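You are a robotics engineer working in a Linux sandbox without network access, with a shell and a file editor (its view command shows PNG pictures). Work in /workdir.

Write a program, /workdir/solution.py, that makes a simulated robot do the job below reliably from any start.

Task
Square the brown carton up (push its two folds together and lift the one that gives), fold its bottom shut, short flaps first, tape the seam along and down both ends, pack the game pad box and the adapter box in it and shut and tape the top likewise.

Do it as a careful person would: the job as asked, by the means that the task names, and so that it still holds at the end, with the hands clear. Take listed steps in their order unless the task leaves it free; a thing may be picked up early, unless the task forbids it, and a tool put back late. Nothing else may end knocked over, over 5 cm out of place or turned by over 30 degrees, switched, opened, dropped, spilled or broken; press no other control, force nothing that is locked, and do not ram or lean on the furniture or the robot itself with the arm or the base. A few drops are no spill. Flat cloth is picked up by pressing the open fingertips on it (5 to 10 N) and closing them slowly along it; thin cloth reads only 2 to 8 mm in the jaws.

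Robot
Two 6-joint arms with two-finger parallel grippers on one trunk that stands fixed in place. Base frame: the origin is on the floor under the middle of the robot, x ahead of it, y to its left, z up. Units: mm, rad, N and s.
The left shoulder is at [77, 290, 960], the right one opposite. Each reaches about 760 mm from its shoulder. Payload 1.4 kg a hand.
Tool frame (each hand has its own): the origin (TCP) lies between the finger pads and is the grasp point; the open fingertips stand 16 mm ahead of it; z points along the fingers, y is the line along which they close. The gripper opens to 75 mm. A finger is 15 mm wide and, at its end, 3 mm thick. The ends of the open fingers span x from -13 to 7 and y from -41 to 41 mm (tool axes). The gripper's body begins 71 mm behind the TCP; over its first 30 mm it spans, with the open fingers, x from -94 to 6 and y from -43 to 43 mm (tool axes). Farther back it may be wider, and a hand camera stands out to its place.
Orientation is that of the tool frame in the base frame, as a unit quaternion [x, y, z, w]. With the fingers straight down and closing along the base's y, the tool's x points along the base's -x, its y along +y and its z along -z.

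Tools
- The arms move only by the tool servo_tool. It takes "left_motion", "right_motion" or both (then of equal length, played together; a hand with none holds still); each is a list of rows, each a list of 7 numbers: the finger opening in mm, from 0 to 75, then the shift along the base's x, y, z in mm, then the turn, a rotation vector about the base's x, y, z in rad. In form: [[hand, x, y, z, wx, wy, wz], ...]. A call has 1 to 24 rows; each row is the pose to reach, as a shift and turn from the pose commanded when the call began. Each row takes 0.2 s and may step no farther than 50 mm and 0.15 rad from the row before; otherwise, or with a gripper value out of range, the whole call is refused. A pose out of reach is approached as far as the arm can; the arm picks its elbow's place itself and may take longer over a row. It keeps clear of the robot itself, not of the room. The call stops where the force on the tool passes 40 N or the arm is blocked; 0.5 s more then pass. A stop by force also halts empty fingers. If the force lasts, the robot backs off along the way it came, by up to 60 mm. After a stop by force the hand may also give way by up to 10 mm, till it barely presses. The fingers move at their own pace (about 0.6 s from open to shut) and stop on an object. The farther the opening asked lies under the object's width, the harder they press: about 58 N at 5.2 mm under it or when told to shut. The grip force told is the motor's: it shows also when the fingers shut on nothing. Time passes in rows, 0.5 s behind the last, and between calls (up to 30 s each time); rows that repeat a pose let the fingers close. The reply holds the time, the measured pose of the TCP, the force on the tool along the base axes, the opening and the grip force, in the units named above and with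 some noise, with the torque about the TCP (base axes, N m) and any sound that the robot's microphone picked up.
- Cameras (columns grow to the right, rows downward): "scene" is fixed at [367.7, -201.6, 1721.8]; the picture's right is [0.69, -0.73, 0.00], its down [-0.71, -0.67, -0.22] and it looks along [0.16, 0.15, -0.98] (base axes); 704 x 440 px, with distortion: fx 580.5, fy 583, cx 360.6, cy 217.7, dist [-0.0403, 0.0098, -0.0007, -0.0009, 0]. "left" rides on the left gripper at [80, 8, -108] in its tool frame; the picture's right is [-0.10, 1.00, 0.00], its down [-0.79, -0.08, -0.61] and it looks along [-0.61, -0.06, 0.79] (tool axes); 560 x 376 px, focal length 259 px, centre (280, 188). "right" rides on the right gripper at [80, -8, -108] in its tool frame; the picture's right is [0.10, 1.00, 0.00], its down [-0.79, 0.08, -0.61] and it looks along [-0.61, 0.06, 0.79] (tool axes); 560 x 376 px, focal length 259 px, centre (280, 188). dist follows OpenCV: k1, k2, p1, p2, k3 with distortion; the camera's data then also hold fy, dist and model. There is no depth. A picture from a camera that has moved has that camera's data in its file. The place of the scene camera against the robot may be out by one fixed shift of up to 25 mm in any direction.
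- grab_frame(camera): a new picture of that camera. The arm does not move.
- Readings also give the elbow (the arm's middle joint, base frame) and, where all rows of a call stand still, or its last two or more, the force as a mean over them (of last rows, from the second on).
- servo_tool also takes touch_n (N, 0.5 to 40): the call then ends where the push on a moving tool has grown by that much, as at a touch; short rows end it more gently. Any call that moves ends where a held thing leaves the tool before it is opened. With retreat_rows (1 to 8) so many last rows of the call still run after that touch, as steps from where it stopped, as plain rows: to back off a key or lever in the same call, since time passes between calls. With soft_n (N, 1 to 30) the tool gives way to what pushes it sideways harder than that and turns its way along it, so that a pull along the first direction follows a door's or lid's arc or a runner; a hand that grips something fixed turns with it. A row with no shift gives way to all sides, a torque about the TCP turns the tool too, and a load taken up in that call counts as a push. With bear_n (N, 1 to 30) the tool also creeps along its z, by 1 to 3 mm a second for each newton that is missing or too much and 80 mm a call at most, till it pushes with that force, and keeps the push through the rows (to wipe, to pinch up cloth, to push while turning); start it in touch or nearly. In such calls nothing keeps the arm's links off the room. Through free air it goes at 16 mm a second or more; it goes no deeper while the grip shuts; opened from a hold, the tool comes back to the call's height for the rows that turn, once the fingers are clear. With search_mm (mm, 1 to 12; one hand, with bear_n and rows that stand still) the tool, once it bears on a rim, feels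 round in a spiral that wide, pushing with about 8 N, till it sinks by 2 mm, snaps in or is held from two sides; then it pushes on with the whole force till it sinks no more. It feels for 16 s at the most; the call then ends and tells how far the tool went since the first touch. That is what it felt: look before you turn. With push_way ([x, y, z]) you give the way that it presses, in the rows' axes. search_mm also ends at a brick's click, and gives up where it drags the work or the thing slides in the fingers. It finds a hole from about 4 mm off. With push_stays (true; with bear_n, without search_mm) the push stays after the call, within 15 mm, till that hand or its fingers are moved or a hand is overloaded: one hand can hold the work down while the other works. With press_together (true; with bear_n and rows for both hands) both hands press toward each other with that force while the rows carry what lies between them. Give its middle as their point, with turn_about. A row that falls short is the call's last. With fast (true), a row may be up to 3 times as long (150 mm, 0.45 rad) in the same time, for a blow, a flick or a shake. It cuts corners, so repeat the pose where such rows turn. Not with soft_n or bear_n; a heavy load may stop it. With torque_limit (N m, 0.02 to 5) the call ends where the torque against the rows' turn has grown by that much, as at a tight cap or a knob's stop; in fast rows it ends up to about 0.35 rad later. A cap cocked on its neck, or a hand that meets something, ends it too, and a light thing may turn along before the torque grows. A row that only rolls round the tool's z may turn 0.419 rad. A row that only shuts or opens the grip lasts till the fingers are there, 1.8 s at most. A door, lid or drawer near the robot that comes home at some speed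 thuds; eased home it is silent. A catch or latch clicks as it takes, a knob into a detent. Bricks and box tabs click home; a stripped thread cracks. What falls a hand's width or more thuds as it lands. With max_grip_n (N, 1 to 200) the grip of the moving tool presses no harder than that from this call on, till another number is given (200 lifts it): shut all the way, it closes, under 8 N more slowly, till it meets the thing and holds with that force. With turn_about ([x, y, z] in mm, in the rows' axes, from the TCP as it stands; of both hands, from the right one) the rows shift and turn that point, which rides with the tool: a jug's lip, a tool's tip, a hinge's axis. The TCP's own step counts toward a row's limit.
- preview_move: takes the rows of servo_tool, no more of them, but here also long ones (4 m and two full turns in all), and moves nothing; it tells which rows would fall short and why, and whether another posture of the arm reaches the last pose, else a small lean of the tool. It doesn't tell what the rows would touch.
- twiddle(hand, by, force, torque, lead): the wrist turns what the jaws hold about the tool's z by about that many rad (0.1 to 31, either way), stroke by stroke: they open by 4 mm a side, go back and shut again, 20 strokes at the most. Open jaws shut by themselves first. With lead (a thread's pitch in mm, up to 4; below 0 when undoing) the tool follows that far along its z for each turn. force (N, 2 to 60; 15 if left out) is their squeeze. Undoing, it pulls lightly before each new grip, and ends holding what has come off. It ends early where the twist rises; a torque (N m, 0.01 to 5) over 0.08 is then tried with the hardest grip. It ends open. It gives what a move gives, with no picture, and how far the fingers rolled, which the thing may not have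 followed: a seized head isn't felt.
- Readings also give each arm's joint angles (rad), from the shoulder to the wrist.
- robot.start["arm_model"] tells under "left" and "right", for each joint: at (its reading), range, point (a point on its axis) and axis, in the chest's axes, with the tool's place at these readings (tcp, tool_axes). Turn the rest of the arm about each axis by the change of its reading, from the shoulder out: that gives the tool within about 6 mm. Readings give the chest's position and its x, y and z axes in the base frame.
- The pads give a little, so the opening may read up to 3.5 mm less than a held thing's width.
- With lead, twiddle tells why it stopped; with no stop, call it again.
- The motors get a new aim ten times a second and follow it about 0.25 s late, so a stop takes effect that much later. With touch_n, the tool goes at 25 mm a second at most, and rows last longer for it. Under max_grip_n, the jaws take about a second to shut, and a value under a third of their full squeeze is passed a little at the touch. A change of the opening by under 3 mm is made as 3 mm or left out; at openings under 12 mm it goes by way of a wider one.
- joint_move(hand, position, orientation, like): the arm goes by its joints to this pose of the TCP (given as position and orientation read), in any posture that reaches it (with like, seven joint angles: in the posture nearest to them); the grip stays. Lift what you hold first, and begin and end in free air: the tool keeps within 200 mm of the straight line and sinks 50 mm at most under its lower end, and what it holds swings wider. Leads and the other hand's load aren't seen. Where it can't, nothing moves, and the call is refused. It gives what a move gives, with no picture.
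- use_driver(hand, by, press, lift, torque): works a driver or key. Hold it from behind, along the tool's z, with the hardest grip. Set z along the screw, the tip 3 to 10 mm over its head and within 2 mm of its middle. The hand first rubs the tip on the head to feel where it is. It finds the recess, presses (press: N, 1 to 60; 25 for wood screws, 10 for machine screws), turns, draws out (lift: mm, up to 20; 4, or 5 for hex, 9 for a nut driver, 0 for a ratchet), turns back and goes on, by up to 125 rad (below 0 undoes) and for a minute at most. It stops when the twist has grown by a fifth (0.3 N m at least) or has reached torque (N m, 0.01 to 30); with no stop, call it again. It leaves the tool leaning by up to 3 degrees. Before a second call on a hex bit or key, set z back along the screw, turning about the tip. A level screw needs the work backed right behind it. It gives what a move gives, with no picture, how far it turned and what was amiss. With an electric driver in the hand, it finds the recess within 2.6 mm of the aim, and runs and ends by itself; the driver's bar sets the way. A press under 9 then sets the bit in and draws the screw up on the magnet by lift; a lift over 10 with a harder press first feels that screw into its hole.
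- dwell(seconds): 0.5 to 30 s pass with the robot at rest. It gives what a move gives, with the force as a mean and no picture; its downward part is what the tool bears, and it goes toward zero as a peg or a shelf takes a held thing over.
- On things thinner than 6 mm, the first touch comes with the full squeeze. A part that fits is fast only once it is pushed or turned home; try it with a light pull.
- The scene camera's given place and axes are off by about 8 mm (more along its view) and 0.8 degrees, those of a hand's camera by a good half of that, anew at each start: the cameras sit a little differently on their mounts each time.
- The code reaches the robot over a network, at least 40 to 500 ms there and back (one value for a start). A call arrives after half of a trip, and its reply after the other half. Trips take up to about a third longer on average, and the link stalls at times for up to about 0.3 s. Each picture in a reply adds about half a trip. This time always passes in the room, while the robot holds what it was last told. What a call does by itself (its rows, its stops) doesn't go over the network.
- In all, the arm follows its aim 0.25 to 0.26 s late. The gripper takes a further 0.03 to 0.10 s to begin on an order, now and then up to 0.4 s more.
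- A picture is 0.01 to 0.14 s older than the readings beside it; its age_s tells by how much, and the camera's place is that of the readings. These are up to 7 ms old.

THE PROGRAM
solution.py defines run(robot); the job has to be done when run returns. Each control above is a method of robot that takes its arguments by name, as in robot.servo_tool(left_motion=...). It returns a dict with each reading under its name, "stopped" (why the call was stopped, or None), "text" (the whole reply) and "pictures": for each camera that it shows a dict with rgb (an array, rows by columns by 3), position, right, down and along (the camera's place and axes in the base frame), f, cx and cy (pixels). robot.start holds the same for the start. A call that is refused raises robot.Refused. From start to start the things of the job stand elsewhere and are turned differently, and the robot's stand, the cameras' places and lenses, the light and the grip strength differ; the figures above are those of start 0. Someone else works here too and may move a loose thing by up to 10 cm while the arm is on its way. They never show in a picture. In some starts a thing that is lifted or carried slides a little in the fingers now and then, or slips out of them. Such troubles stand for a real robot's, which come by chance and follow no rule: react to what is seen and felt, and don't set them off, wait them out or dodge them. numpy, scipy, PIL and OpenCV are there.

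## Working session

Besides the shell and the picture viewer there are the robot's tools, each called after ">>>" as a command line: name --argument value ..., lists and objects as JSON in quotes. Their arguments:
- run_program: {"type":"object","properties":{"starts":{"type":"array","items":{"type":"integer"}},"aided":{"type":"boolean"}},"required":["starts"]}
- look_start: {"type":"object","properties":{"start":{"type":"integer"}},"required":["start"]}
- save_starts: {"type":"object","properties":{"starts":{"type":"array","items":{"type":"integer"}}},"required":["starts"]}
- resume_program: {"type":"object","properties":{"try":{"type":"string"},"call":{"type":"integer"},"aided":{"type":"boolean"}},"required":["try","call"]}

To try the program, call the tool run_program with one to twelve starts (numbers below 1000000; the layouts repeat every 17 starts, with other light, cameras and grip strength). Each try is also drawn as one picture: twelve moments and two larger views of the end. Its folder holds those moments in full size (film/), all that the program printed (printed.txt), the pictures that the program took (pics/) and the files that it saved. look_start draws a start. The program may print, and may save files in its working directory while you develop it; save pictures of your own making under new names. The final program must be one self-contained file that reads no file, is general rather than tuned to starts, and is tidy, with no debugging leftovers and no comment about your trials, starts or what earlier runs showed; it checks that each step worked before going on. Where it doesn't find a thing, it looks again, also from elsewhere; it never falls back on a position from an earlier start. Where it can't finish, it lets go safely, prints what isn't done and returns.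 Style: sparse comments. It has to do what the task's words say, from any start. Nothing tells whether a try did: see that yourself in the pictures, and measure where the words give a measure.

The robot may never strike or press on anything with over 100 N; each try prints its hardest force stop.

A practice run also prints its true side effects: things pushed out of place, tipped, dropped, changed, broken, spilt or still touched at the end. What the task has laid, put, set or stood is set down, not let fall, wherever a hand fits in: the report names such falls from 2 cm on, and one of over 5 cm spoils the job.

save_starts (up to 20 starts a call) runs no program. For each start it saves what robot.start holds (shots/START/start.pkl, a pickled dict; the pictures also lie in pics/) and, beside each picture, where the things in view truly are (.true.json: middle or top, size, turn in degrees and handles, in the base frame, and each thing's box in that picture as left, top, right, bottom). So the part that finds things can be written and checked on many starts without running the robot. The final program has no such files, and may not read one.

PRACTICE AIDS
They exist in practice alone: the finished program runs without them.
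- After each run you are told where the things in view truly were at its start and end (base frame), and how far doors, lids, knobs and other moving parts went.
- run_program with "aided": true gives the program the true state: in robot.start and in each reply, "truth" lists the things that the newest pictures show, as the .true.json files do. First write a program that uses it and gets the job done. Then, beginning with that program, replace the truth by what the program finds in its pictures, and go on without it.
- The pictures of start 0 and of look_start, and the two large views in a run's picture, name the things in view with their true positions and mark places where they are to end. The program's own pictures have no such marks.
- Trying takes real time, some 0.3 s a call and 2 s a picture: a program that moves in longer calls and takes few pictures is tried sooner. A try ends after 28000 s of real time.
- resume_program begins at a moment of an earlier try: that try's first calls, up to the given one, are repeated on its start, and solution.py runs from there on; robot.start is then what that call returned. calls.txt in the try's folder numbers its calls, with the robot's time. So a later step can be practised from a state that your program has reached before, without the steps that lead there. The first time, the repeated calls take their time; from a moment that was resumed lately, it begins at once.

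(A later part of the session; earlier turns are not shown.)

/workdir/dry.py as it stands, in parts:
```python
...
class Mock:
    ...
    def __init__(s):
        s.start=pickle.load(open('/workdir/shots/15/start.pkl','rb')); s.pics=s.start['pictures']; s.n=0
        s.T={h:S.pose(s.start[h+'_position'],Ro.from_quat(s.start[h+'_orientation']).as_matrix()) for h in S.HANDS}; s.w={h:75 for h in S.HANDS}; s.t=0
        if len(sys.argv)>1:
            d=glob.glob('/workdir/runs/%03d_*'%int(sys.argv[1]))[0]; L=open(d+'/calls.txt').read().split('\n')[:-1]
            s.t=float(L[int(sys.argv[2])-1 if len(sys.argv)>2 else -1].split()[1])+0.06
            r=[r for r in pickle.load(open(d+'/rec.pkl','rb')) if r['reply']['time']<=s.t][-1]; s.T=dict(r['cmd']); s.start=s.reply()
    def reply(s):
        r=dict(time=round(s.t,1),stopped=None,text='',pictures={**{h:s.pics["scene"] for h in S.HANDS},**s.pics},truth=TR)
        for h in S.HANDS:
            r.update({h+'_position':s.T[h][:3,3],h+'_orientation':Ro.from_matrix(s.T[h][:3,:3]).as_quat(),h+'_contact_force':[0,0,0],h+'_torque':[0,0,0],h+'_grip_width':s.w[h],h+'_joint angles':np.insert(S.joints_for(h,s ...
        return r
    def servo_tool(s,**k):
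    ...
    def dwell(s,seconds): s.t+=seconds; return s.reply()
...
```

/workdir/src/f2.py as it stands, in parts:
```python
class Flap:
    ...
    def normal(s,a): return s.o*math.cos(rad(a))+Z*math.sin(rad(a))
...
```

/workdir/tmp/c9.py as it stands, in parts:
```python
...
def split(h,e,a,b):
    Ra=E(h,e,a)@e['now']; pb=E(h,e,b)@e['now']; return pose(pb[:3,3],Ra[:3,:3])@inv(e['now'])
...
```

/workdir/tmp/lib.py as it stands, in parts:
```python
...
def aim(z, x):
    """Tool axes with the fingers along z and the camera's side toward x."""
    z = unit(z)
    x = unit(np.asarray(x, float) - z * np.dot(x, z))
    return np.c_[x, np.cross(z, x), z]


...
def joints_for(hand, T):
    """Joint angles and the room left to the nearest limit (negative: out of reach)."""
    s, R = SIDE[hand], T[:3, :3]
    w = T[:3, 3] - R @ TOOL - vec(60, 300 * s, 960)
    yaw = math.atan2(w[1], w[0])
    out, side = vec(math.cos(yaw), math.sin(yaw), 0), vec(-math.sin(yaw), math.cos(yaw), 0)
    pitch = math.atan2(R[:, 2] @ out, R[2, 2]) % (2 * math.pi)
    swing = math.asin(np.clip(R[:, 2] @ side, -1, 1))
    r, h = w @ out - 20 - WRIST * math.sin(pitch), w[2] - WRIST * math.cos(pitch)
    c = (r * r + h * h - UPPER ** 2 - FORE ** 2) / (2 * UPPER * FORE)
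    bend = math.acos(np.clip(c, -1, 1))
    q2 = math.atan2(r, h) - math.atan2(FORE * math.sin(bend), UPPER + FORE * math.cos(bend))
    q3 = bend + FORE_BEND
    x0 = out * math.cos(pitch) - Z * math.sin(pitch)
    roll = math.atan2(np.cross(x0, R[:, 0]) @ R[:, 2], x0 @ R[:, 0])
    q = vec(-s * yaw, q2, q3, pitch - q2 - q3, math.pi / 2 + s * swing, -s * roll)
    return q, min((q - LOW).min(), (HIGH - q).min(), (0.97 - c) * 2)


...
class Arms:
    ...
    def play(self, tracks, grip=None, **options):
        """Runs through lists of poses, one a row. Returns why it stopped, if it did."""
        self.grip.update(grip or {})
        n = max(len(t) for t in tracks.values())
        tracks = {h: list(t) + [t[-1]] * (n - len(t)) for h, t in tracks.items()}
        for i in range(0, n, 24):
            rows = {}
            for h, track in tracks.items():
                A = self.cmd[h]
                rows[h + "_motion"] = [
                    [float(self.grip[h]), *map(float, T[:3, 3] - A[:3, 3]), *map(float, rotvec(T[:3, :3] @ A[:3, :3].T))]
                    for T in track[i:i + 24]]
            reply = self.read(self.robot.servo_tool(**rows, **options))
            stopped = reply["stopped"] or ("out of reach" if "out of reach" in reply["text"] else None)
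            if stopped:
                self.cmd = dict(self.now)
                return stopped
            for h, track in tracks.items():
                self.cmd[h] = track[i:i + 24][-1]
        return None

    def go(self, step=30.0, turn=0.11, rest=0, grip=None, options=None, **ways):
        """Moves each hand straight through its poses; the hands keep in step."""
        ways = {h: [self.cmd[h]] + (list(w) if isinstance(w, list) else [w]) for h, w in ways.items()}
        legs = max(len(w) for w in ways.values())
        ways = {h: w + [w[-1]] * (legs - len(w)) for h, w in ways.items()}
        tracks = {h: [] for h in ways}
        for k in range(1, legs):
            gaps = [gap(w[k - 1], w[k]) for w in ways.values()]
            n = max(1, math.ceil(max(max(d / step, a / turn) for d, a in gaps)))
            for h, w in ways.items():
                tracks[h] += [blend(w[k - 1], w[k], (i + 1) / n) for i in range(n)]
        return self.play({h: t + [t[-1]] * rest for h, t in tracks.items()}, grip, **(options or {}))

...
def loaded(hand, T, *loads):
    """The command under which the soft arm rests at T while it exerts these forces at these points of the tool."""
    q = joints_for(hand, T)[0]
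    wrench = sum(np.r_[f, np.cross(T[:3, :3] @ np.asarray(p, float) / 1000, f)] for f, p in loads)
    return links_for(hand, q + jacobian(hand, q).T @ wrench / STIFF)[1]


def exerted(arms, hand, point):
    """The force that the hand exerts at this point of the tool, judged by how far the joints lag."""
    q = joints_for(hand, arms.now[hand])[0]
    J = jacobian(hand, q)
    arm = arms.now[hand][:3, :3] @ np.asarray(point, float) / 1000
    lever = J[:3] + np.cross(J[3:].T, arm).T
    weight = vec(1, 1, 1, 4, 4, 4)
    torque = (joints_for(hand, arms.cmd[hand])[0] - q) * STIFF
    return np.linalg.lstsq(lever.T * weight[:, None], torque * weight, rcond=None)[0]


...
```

View /workdir/tmp/a.png

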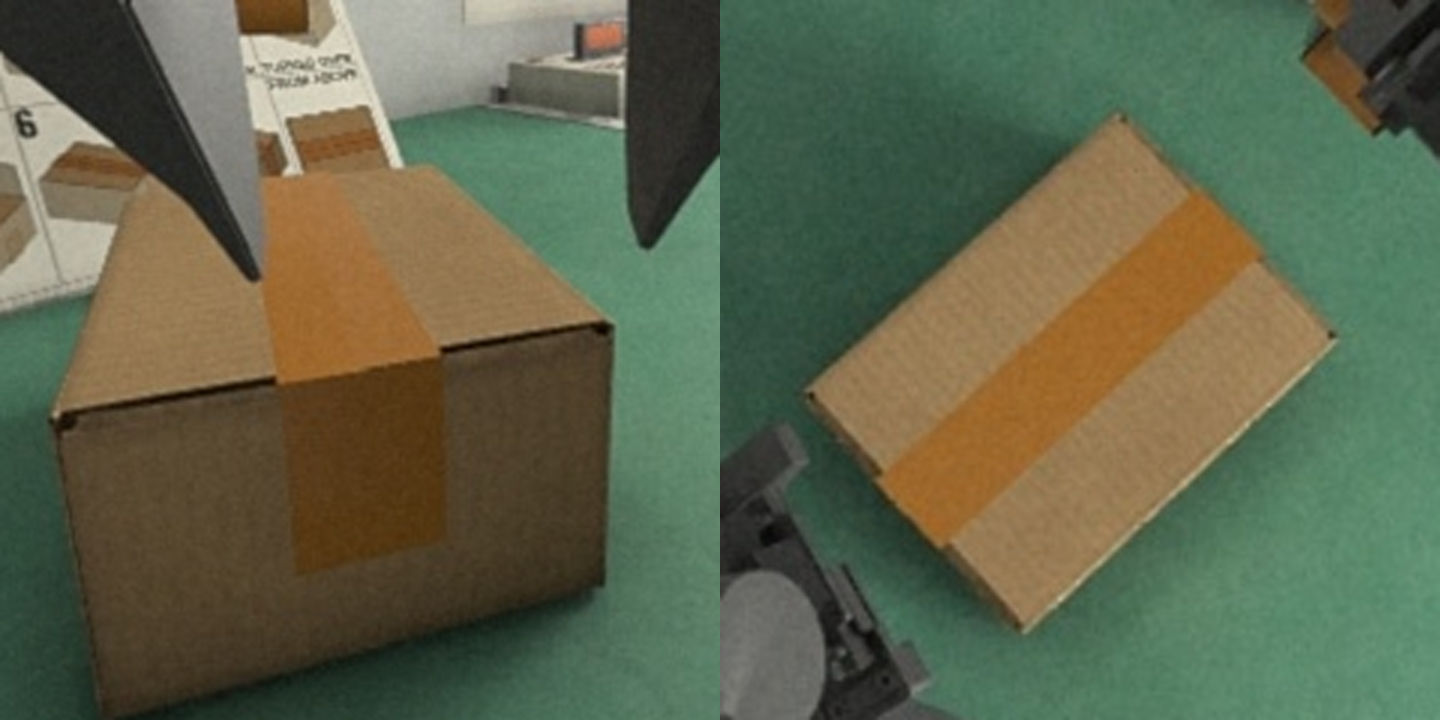

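```bash
cd /workdir/tmp; cat c8.py | head -30; time python3 c10.py | cut -c1-220
```

```text
from lib import *
import pickle
np.set_printoptions(precision=1,suppress=True,linewidth=200)
D=pickle.load(open('corr.pkl','rb'))
def tau(h,q):
    P,T=links_for(h,q); J=jacobian(h,q); f=-10*Z; return J.T@np.r_[f,np.cross(T[:3,:3]@vec(-.03,0,-.1),f)]
def res(e,T,k=1):
    p=(e['P']-T[:3,3])@T[:3,:3]; return ((p[:,:2]/p[:,2:]*e['f']*k+e['c']-e['seen'])*e['n']).sum(1)
def E(h,e,dq): return links_for(h,e['q']+dq)[1]@inv(links_for(h,e['q'])[1])
M={'free':None,
 'dq':(6,lambda h,e,p:E(h,e,p[:6]*.05)),
 'dq+flex':(11,lambda h,e,p:E(h,e,p[:6]*.05+np.r_[0,p[6:11]]*e['tau']*.02)),
 'dq+play':(9,lambda h,e,p:E(h,e,p[:6]*.05+np.r_[0,0,0,p[6:9]]*np.tanh(e['tau']*vec(1,1,1,20,20,200))*.01)),
 'dq+base':(12,lambda h,e,p:pose(p[6:9]*3,rot(p[9:12]*.005))@E(h,e,p[:6]*.05)),
 'dq+gain':(12,lambda h,e,p:E(h,e,p[:6]*.05+p[6:12]*.02*(e['q']-vec(.6,.7,1.3,.8,1.5,0)))),
 'dq+tool':(12,lambda h,e,p:E(h,e,p[:6]*.05)@nudged(e['now'],p[6:12]*vec(5,5,5,.05,.05,.05))@inv(e['now'])),
}
if __name__=='__main__':
 for (s,h),es in D.items():
    if len(es)<15: continue
    for e in es: e['tau']=tau(h,e['q'])
    for name,m in M.items():
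        if m is None: print(s,h,'free %.2f'%np.mean(np.abs(np.concatenate([res(e,e['T']) for e in es])))); continue
        n,f=m
        F=lambda p:np.r_[np.concatenate([res(e,nudged(f(h,e,p[7:])@e['read'],p[:6]*vec(5,5,5,.008,.008,.008)),1+.005*p[6]) for e in es]),p]
        r=least_squares(F,np.zeros(n+7),loss='soft_l1'); p=r.x
        print('   ',name,'%.2f'%np.mean(abs(r.fun[:-len(p)])),'mount',p[:3]*5,p[3:7],'dq',np.degrees(p[7:13]*.05),p[13:])
lag deg [1.5 3.7 4.5 3.5 2.4 2.4] tau [ 0.  24.3  3.9  3.6  1.8  0.3]
0.740 [0. 0. 0. 0. 0. 0. 0. 0. 0. 0. 0. 0. 0. 0. 0. 0. 0. 0. 0.]
0.662 [ 0.  8.  2.  7. 13.  0.  0.  0.  0.  0.  0.  0.  0.  0.  0.  0.  0.  0.  0.]
0.618 [ 0.  7.  2.  6. 11.  0.  0.  0.  0.  0.  0.  0.  5.  0.  0.  0.  0.  0.  0.]
0.595 [ 0.  7.  2.  5.  7. -4.  0.  0. 16.  2.  3.  3.  5.  0.  0.  0.  3.  1. 12.]
(29, 'left') mount [ -2.7  -4.2 -12.7] [-0.6 -0.4 -0.3] dq [ 0.5 -1.8  0.8 -1.4  1.6  1.4] shift [ 0.2 -1.2 -3. ]
(29, 'right') mount [-2.3  0.  10.4] [-0.1 -0.1 -0.1] dq [-0.6 -1.4 -0.4 -4.6 -0.2 -1.4] shift [-18.2   6.7  -4.2]
(32, 'left') mount [-0.1  0.9 -3.5] [-0.   0.4  0.4] dq [-0.7 -1.5 -0.2 -2.8 -2.6 -1.1] shift [-10.1  -0.3  -3.1]
(32, 'right') mount [ 2.2  4.5 -9.9] [-0.6  0.   0.1] dq [-0.2 -1.3  0.6 -0.5 -0.7  1. ] shift [ 5.9 -0.  -1.1]
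(17, 'left') mount [-2.3 -2.3 -2.2] [0.  0.2 0.3] dq [-1.1 -1.9  0.1  0.9 -1.1 -3.6] shift [  1.1  -9.4 -10.6]
(17, 'right') mount [-1.6 -0.1 -2.1] [-0.2 -0.3 -0.2] dq [-0.5 -1.4  0.3 -4.7 -1.3  0.8] shift [-13.9   1.2   1.9]
(20, 'left') mount [ -0.2   6.5 -11. ] [0.1 0.6 0.6] dq [-0.4 -2.1  0.6  2.2  1.8 -2.3] shift [  6.5 -12.3 -11.3]
(20, 'right') mount [-5.4  0.7 -7. ] [-0.   0.2  0.3] dq [ 0.5 -1.5  1.3  0.5 -0.6  0. ] shift [13.3 -4.4 -2.4]
(26, 'left') mount [-5.   0.2 -4.4] [-0.6  0.1 -0. ] dq [ 0.2 -1.6  0.9 -0.9  0.5  4.9] shift [3.  1.1 0.2]
(26, 'right') mount [ 2.7 -0.6  0.3] [ 0.  -0.1 -0.1] dq [ 0.5 -1.9  0.1 -1.8 -0.1  2. ] shift [-0.9 -3.3 -3.9]
(28, 'left') mount [-0.9 -3.5  2.4] [-0.4 -0.1  0. ] dq [ 0.1 -2.2  1.1  3.4 -0.3 -0.5] shift [20.9 -1.3 -4.2]
(28, 'right') mount [ 3.7 -0.3 -7.5] [ 0.  -0.1 -0.2] dq [-0.5 -1.6  1.2  0.3  0.1 -3.5] shift [10.7  4.9 -2.8]
real	0m7.427s
user	0m7.462s
sys	0m0.080s
```

```bash
mkdir -p /workdir/prog; cd /workdir/prog
cat > 1_geometry.py <<'E'
"""Squares up a flat carton, shuts and tapes its bottom, packs two boxes in it, and shuts and tapes its top."""
import math

import cv2
import numpy as np
from scipy.spatial.transform import Rotation

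HANDS = ("left", "right")
SIDE = {"left": 1.0, "right": -1.0}
OTHER = {"left": "right", "right": "left"}
X, Y, Z = np.eye(3)
TABLE_Z = 740.0
rad = math.radians


class Failed(Exception):
    pass


# ---------------------------------------------------------------- geometry

def vec(*a):
    return np.array(a, float)


def unit(v):
    v = np.asarray(v, float)
    return v / np.linalg.norm(v)


def sin(degrees):
    return math.sin(rad(degrees))


def cos(degrees):
    return math.cos(rad(degrees))


def rot(v):
    return cv2.Rodrigues(np.asarray(v, float))[0]


def spin(axis, degrees):
    return rot(axis * rad(degrees))


def rotvec(R):
    return Rotation.from_matrix(R).as_rotvec()


def pose(p=(0, 0, 0), R=np.eye(3)):
    T = np.eye(4)
    T[:3, :3], T[:3, 3] = R, p
    return T


def placed(x, y, yaw, z=TABLE_Z):
    return pose((x, y, z), spin(Z, yaw))


def inv(T):
    return pose(-T[:3, :3].T @ T[:3, 3], T[:3, :3].T)


def at(T, p):
    return np.asarray(p, float) @ T[:3, :3].T + T[:3, 3]


def shifted(T, d):
    return pose(T[:3, 3] + d, T[:3, :3])


def nudged(T, d):
    """T moved by three shifts and three turns in its own axes."""
    return T @ pose(d[:3], rot(d[3:]))


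def aim(z, x):
    """Tool axes with the fingers along z and the camera's side toward x."""
    z = unit(z)
    x = unit(np.asarray(x, float) - z * np.dot(x, z))
    return np.c_[x, np.cross(z, x), z]


def pointing(heading, pitch):
    """Tool axes with the fingers pitched down along a heading and the camera under them."""
    d = vec(cos(heading), sin(heading), 0)
    return aim(d * cos(pitch) - Z * sin(pitch), -d * sin(pitch) - Z * cos(pitch))


def blend(A, B, t):
    w = rotvec(B[:3, :3] @ A[:3, :3].T)
    return pose(A[:3, 3] + t * (B[:3, 3] - A[:3, 3]), rot(w * t) @ A[:3, :3])


def gap(A, B):
    turn = np.clip((np.sum(A[:3, :3] * B[:3, :3]) - 1) / 2, -1, 1)
    return np.linalg.norm(A[:3, 3] - B[:3, 3]), math.acos(turn)


def wrap(degrees, period=360):
    return (degrees + period / 2) % period - period / 2


CORNERS = np.array([(i, j, k) for i in (0, 1) for j in (0, 1) for k in (0, 1)], float)
EDGES = np.array([(a, b) for a in range(8) for b in range(a) if a ^ b in (1, 2, 4)])


def block(origin, *sides):
    return origin + CORNERS @ np.array(sides, float)


def span(low, high):
    return vec(*low) + CORNERS * (vec(*high) - vec(*low))


def distances(points, blocks):
    """The signed distance from each point to the nearest block."""
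    sides = blocks[:, [4, 2, 1]] - blocks[:, :1]
    size = np.linalg.norm(sides, axis=2)
    axes = (sides / size[..., None]).reshape(-1, 3)
    middle = (axes * np.repeat(blocks.mean(1), 3, 0)).sum(1)
    d = abs(points @ axes.T - middle).reshape(*points.shape[:-1], -1, 3) - size / 2
    return (np.linalg.norm(np.maximum(d, 0), axis=-1) + np.minimum(d.max(-1), 0)).min(-1)
E
cat > 2_arm.py <<'E'


# ---------------------------------------------------------------- arm model

UPPER, FORE, FORE_BEND, WRIST, TOOL = 264.0, 252.3, 0.2401, 74.0, vec(43.8, 0, 166.4)
LOW = vec(-2.583, -1.536, 0.44, -1.536, 0.035, -2.059)
HIGH = vec(3.019, 2.059, 3.054, 1.536, 3.107, 2.059)
GAIN = vec(80, 80, 80, 10, 10, 10)
FLEX = vec(0.002, 0.002, 0.002, 0.006, 0.01, 0.01)
GIVE = 1 / GAIN + FLEX
TIP = vec(-3, 0, 16)


def joints_for(hand, T):
    """The joint angles for a tool pose; beyond the arm's length the third goes on falling below its limit."""
    s, R = SIDE[hand], T[:3, :3]
    w = T[:3, 3] - R @ TOOL - vec(60, 300 * s, 960)
    yaw = math.atan2(w[1], w[0])
    out, side = vec(math.cos(yaw), math.sin(yaw), 0), vec(-math.sin(yaw), math.cos(yaw), 0)
    pitch = math.atan2(R[:, 2] @ out, R[2, 2]) % (2 * math.pi)
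    swing = math.asin(min(max(R[:, 2] @ side, -1), 1))
    r, h = w @ out - 20 - WRIST * math.sin(pitch), w[2] - WRIST * math.cos(pitch)
    c = (r * r + h * h - UPPER ** 2 - FORE ** 2) / (2 * UPPER * FORE)
    bend = math.acos(max(c, -1)) if c < 0.99 else 0.1415 - 3 * (c - 0.99)
    q2 = math.atan2(r, h) - math.atan2(FORE * math.sin(bend), UPPER + FORE * math.cos(bend))
    q3 = bend + FORE_BEND
    x0 = out * math.cos(pitch) - Z * math.sin(pitch)
    roll = math.atan2(-x0 @ R[:, 1], x0 @ R[:, 0])
    return vec(-s * yaw, q2, q3, pitch - q2 - q3, math.pi / 2 + s * swing, -s * roll)


def links_for(hand, q):
    """Shoulder, elbow, wrist and wrist centre, and the tool's pose, for one set of joint angles or many."""
    s = SIDE[hand]
    q = np.moveaxis(np.asarray(q, float), -1, 0)[..., None]
    out, side = X * np.cos(q[0]) - s * Y * np.sin(q[0]), s * X * np.sin(q[0]) + Y * np.cos(q[0])
    pitch, swing, roll = q[1] + q[2] + q[3], s * (q[4] - math.pi / 2), -s * q[5]
    points = [vec(60, 300 * s, 960) + 20 * out]
    for length, a in ((UPPER, q[1]), (FORE, q[1] + q[2] - FORE_BEND), (WRIST, pitch)):
        points.append(points[-1] + length * (out * np.sin(a) + Z * np.cos(a)))
    ahead, x = out * np.sin(pitch) + Z * np.cos(pitch), out * np.cos(pitch) - Z * np.sin(pitch)
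    y, z = side * np.cos(swing) - ahead * np.sin(swing), ahead * np.cos(swing) + side * np.sin(swing)
    T = np.zeros(out.shape[:-1] + (4, 4))
    T[..., :3, :3] = np.stack([x * np.cos(roll) + y * np.sin(roll), y * np.cos(roll) - x * np.sin(roll), z], -1)
    T[..., :3, 3], T[..., 3, 3] = points[-1] + T[..., :3, :3] @ TOOL, 1
    return np.stack(points, -2), T


def jacobian(hand, q, point=(0, 0, 0)):
    """How a point of the tool shifts (m) and how the tool turns with each joint."""
    T = links_for(hand, q + 1e-5 * np.eye(7, 6))[1]
    p = T[:, :3, :3] @ vec(*point) + T[:, :3, 3]
    turn = T[:6, :3, :3] @ T[6, :3, :3].T
    return np.c_[(p[:6] - p[6]) / 1000, turn[:, [2, 0, 1], [1, 2, 0]]].T / 1e-5


def sag(hand, q):
    """How far the arm's own weight bends it beyond its readings."""
    P, T = links_for(hand, q)
    out = vec(math.cos(q[0]), -SIDE[hand] * math.sin(q[0]), 0)
    reach = np.vstack([(P[:3] + P[1:]) / 2, at(T, (-35, 0, -105))]) @ out
    torque = [vec(12.2, 8.4, 4.5, 9.5)[j:] @ (reach[j:] - P[j] @ out) / 1000 for j in range(3)]
    wrist = -9.5 * jacobian(hand, q, (-35, 0, -105))[2, 4]
    return vec(0, *torque, wrist, 0) * vec(0, 0.0021, 0.0006, 0.006, 0.011, 0)


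def loaded(hand, T, *loads, torque=(0, 0, 0)):
    """The command under which the soft arm rests at T while it exerts these forces at these points of the tool."""
    q = joints_for(hand, T)
    wrench = np.r_[0, 0, 0, torque] + sum(np.r_[f, np.cross(T[:3, :3] @ p / 1000, f)] for f, p in loads)
    return links_for(hand, q + GIVE * (wrench @ jacobian(hand, q)))[1]


def tip_at(p, R):
    return pose(p - R @ TIP, R)


def hand_balls(hand, width):
    """Balls (x, y, z, radius) that wrap the hand, in the tool's axes."""
    balls = [(-3 - 26 * t, s * (width / 2 + 2 + 8 * t), 11 - 72 * t, 6 + 15 * t) for t in (0, 0.2, 0.45, 0.7, 1)
             for s in (-1, 1)]
    balls += [(x, y, -88, 19) for x in (-77, -44, -11) for y in (-27, 0, 27)]
    balls += [(-44, 0, -125, 38), (-44, 0, -166, 42), (18, 0, -128, 12), (50, 4 * SIDE[hand], -124, 12)]
    return np.array(balls + [(87, 8 * SIDE[hand], -117, 21)])


ALONG_ARM = np.array([np.interp(np.r_[0.3:2.81:0.125], range(4), row) for row in np.eye(4)]).T


def arm_balls(hand, q, on_tool):
    """The middles and radii of balls that wrap the whole arm."""
    P, T = links_for(hand, q)
    tool = on_tool[:, :3] @ np.swapaxes(T[..., :3, :3], -1, -2) + T[..., None, :3, 3]
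    return np.concatenate([ALONG_ARM @ P, tool], -2), np.r_[np.full(len(ALONG_ARM), 42.0), on_tool[:, 3]]


class Arm:
    """One arm. `now` and `aim` are true poses; `errors` hold what its readings and its camera's place are off by."""
    USUAL = np.r_[np.radians([0, -1.7, 0.5, 0, 0, 0]), 0, 0, -4, np.zeros(6)]
    SPREAD = np.r_[np.radians([0.8, 0.7, 0.8, 3, 2, 3]), 12, 10, 6, 4, 4, 8, np.radians([0.5, 0.5, 0.5])]

    def __init__(self, hand):
        self.hand, self.errors, self.grip, self.load = hand, self.USUAL.copy(), 75.0, np.zeros((0, 4))
        self.read = self.sent = self.width = None

    def posture(self, bent=True):
        q = joints_for(self.hand, self.read)
        return q + sag(self.hand, q) - bent * FLEX * self.torque()

    def torque(self):
        return (joints_for(self.hand, self.sent) - joints_for(self.hand, self.read)) * GAIN

    def true(self, q, errors=None):
        errors = self.errors if errors is None else errors
        return shifted(links_for(self.hand, q + errors[:6])[1], errors[6:9])

    @property
    def now(self):
        return self.true(self.posture())

    @property
    def aim(self):
        q = joints_for(self.hand, self.sent)
        return self.true(q + sag(self.hand, q))

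    @property
    def tip(self):
        return at(self.now, TIP)

    def motor_angles(self, T):
        q = joints_for(self.hand, shifted(T, -self.errors[6:9])) - self.errors[:6]
        return q - sag(self.hand, q)

    def margin(self, *poses):
        """The least room (rad) that any joint has left at these poses."""
        q = np.array([self.motor_angles(T) for T in poses])
        return min((q - LOW).min(), (HIGH - q).min())

    def command(self, T):
        return links_for(self.hand, np.clip(self.motor_angles(T), LOW + 0.01, HIGH - 0.01))[1]

    def exerted(self, point=TIP):
        """The force that the hand exerts at this point of the tool, judged by how far the joints lag."""
        lever = jacobian(self.hand, joints_for(self.hand, self.now), point)[:3].T
        weight = vec(1, 1, 1, 4, 4, 4)
        return np.linalg.lstsq(lever * weight[:, None], self.torque() * weight, rcond=None)[0]

    def balls(self, q, width=None):
        width = max(self.grip, self.width) if width is None else width
        return arm_balls(self.hand, q, np.vstack([hand_balls(self.hand, width), self.load]))


# ---------------------------------------------------------------- motion

BODY = np.array([span((-200, -170, 0), (50, 170, 1000)), span((-200, -170, 1000), (130, 170, 1700))])


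class Arms:
    def __init__(self, robot):
        self.robot, self.heard, self.chance = robot, [], np.random.default_rng(0)
        self.left, self.right = Arm("left"), Arm("right")
        self.take(robot.start)
        self.let_be()

    def __getitem__(self, hand):
        return getattr(self, hand)

    def let_be(self):
        for h in HANDS:
            self[h].sent = self[h].read

    def take(self, reply):
        for line in reply.get("text", "").split("\n"):
            if line.startswith("heard:"):
                self.heard += line[6:].replace(",", " ").split()
        for h in HANDS:
            if h + "_position" in reply:
                self[h].read = pose(reply[h + "_position"], Rotation.from_quat(reply[h + "_orientation"]).as_matrix())
                self[h].width = reply[h + "_grip_width"]
        return reply

    def wait(self, seconds):
        self.take(self.robot.dwell(seconds=seconds))

    def play(self, tracks, grip=None, **options):
        """Runs through lists of poses, one a row. Returns why it stopped, if it did."""
        for h, width in (grip or {}).items():
            self[h].grip = width
        n = max(map(len, tracks.values()))
        tracks = {h: [self[h].command(T) for T in t + t[-1:] * (n - len(t))] for h, t in tracks.items()}
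        tracks = split_long_rows({h: [self[h].sent] + t for h, t in tracks.items()})
        for i in range(0, max(map(len, tracks.values())), 24):
            rows = {}
            for h, track in tracks.items():
                A = self[h].sent
                rows[h + "_motion"] = [
                    np.r_[self[h].grip, T[:3, 3] - A[:3, 3], rotvec(T[:3, :3] @ A[:3, :3].T)].tolist()
                    for T in track[i:i + 24]]
            reply = self.take(self.robot.servo_tool(**rows, **options))
            stopped = reply["stopped"] or ("out of reach" if "out of reach" in reply["text"] else None)
            if stopped:
                self.let_be()
                return stopped
            for h, track in tracks.items():
                self[h].sent = track[i:i + 24][-1]
        return None

    def go(self, step=15.0, turn=0.08, rest=0, grip=None, options=None, **ways):
        """Moves each hand straight through its poses; the hands keep in step."""
        ways = {h: [self[h].aim] + (w if isinstance(w, list) else [w]) for h, w in ways.items()}
        legs = max(map(len, ways.values()))
        ways = {h: w + w[-1:] * (legs - len(w)) for h, w in ways.items()}
        tracks = {h: [] for h in ways}
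        for k in range(1, legs):
            n = max(1, math.ceil(max(max(d / step, a / turn) for d, a in (gap(*w[k - 1:k + 1]) for w in ways.values()))))
            for h, w in ways.items():
                tracks[h] += [blend(w[k - 1], w[k], (i + 1) / n) for i in range(n)]
        return self.play({h: t + t[-1:] * rest for h, t in tracks.items()}, grip, **(options or {}))

    def fingers(self, rest=3, options=None, **widths):
        return self.play({h: [self[h].aim] * rest for h in widths}, widths, **(options or {}))

    def room(self, hand, q, blocks, width=None):
        """For each posture, how far the arm stays from these blocks and how near it may come to the other arm."""
        middles, radii = self[hand].balls(q, width)
        other = self[OTHER[hand]]
        far, sizes = other.balls(joints_for(other.hand, other.now))
        apart = np.linalg.norm(middles[..., None, :] - far, axis=-1) - sizes - radii[:, None]
        body = distances(middles[..., 8:, :], BODY) - radii[8:]
        return np.stack([(distances(middles, blocks) - radii).min(-1), apart.min((-1, -2)) - 30, body.min(-1)], -1)

    def route(self, hand, goal, blocks, width):
        """A way through joint space that keeps clear of the blocks and of the robot, or None."""
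        a, b = joints_for(hand, self[hand].aim), joints_for(hand, goal)
        ends = self.room(hand, np.array([a, b]), blocks, width)
        low, high = np.minimum(np.minimum(a, b), LOW + 0.12), np.maximum(np.maximum(a, b), HIGH - 0.12)
        best, shortest = None, np.inf
        for attempt in range(900):
            if best is not None and (attempt == 1 or attempt > 250):
                break
            share = np.sort(self.chance.uniform(0, 1, (min(attempt, 1 + attempt % 3), 1)), 0)
            noise = self.chance.normal(0, 1, (len(share), 6)) * vec(1, 1, 1, 1.5, 1.5, 1) * self.chance.uniform(0.03, 0.5)
            stops = np.vstack([a, np.clip(a + share * (b - a) + noise - vec(0, 1, 0, 0, 0, 0) * abs(noise[:, 1:2]),
                                          low, high), b])
            length = np.r_[0, np.cumsum(np.linalg.norm(np.diff(stops, axis=0) * (500, 500, 400, 280, 200, 110), axis=1))]
            if length[-1] >= shortest:
                continue
            along = np.linspace(0, length[-1], int(length[-1] / 18) + 3)
            q = np.array([np.interp(along, length, column) for column in stops.T]).T
            need = np.minimum(ends[0] - 1 + 0.15 * along[:, None], ends[1] - 1 + 0.15 * along[::-1, None])
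            if (self.room(hand, q, blocks, width) >= np.minimum(need, 25)).all():
                best, shortest = q, length[-1]
        return best

    def travel(self, blocks, grip=None, speed=1.0, **goals):
        """Brings the hands to their goals through free air, one after the other."""
        waiting, grip = list(goals), grip or {}
        for _ in range(4 * len(goals)):
            h = waiting.pop(0)
            width = max(self[h].width, grip.get(h, 0))
            way = self.route(h, goals[h], blocks, width)
            try:
                if way is None or self.play({h: evenly(links_for(h, way)[1], 42 * speed, 0.13 * speed)},
                                            {h: grip.get(h, self[h].grip)}):
                    waiting.append(h)
            except self.robot.Refused:
                waiting.append(h)
            if not waiting:
                return
        raise Failed(f"no free way for the {waiting[0]} hand")


def evenly(poses, step, turn):
    """Rows of even length along a list of poses."""
    along = np.cumsum([0] + [max(d / step, a / turn, 1e-6) for d, a in map(gap, poses, poses[1:])])
    places = np.interp(np.linspace(0, along[-1], math.ceil(along[-1]) + 1)[1:], along, range(len(poses)))
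    return [blend(poses[int(t)], poses[min(int(t) + 1, len(poses) - 1)], t % 1) for t in places]


def split_long_rows(tracks):
    """The rows after the first of each track, with rows put in where a step is longer than the robot takes."""
    rows = {h: [] for h in tracks}
    for k in range(1, max(map(len, tracks.values()))):
        n = max(1, math.ceil(max(max(d / 48, a / 0.145) for d, a in (gap(*t[k - 1:k + 1]) for t in tracks.values()))))
        for h, t in tracks.items():
            rows[h] += [blend(t[k - 1], t[k], (i + 1) / n) for i in range(n)]
    return rows
E
cat 1_geometry.py 2_arm.py > ../tmp/n.py; cd ../tmp; python3 - <<'E'
import n,lib,numpy as np,time
rng=np.random.default_rng(0)
for h in n.HANDS:
  e=0;e2=0;e3=0
  for i in range(200):
    q=rng.uniform([-1,0,.6,-1,.6,-2],[1,1,2,1.2,2.5,2]); P,T=n.links_for(h,q); P2,T2=lib.links_for(h,q)
    e=max(e,abs(T-T2).max(),abs(P-P2).max()); 
    if q[1]+q[2]+q[3]>0: e2=max(e2,abs(n.joints_for(h,T)-q).max())
    e3=max(e3,abs(n.jacobian(h,q)-lib.jacobian(h,q)).max())
  print(e,e2,e3)
t=time.time(); [n.sag('left',q) for i in range(100)]; print((time.time()-t)*10,'ms')
print(n.ALONG_ARM.shape,n.hand_balls('left',0).shape)
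E
```

```text
2.2737367544323206e-13 5.10702591327572e-15 3.186278945578602e-05
2.2737367544323206e-13 3.4416913763379853e-15 2.938329089374747e-05
0.15285968780517578 ms
(21, 4) (24, 4)
```

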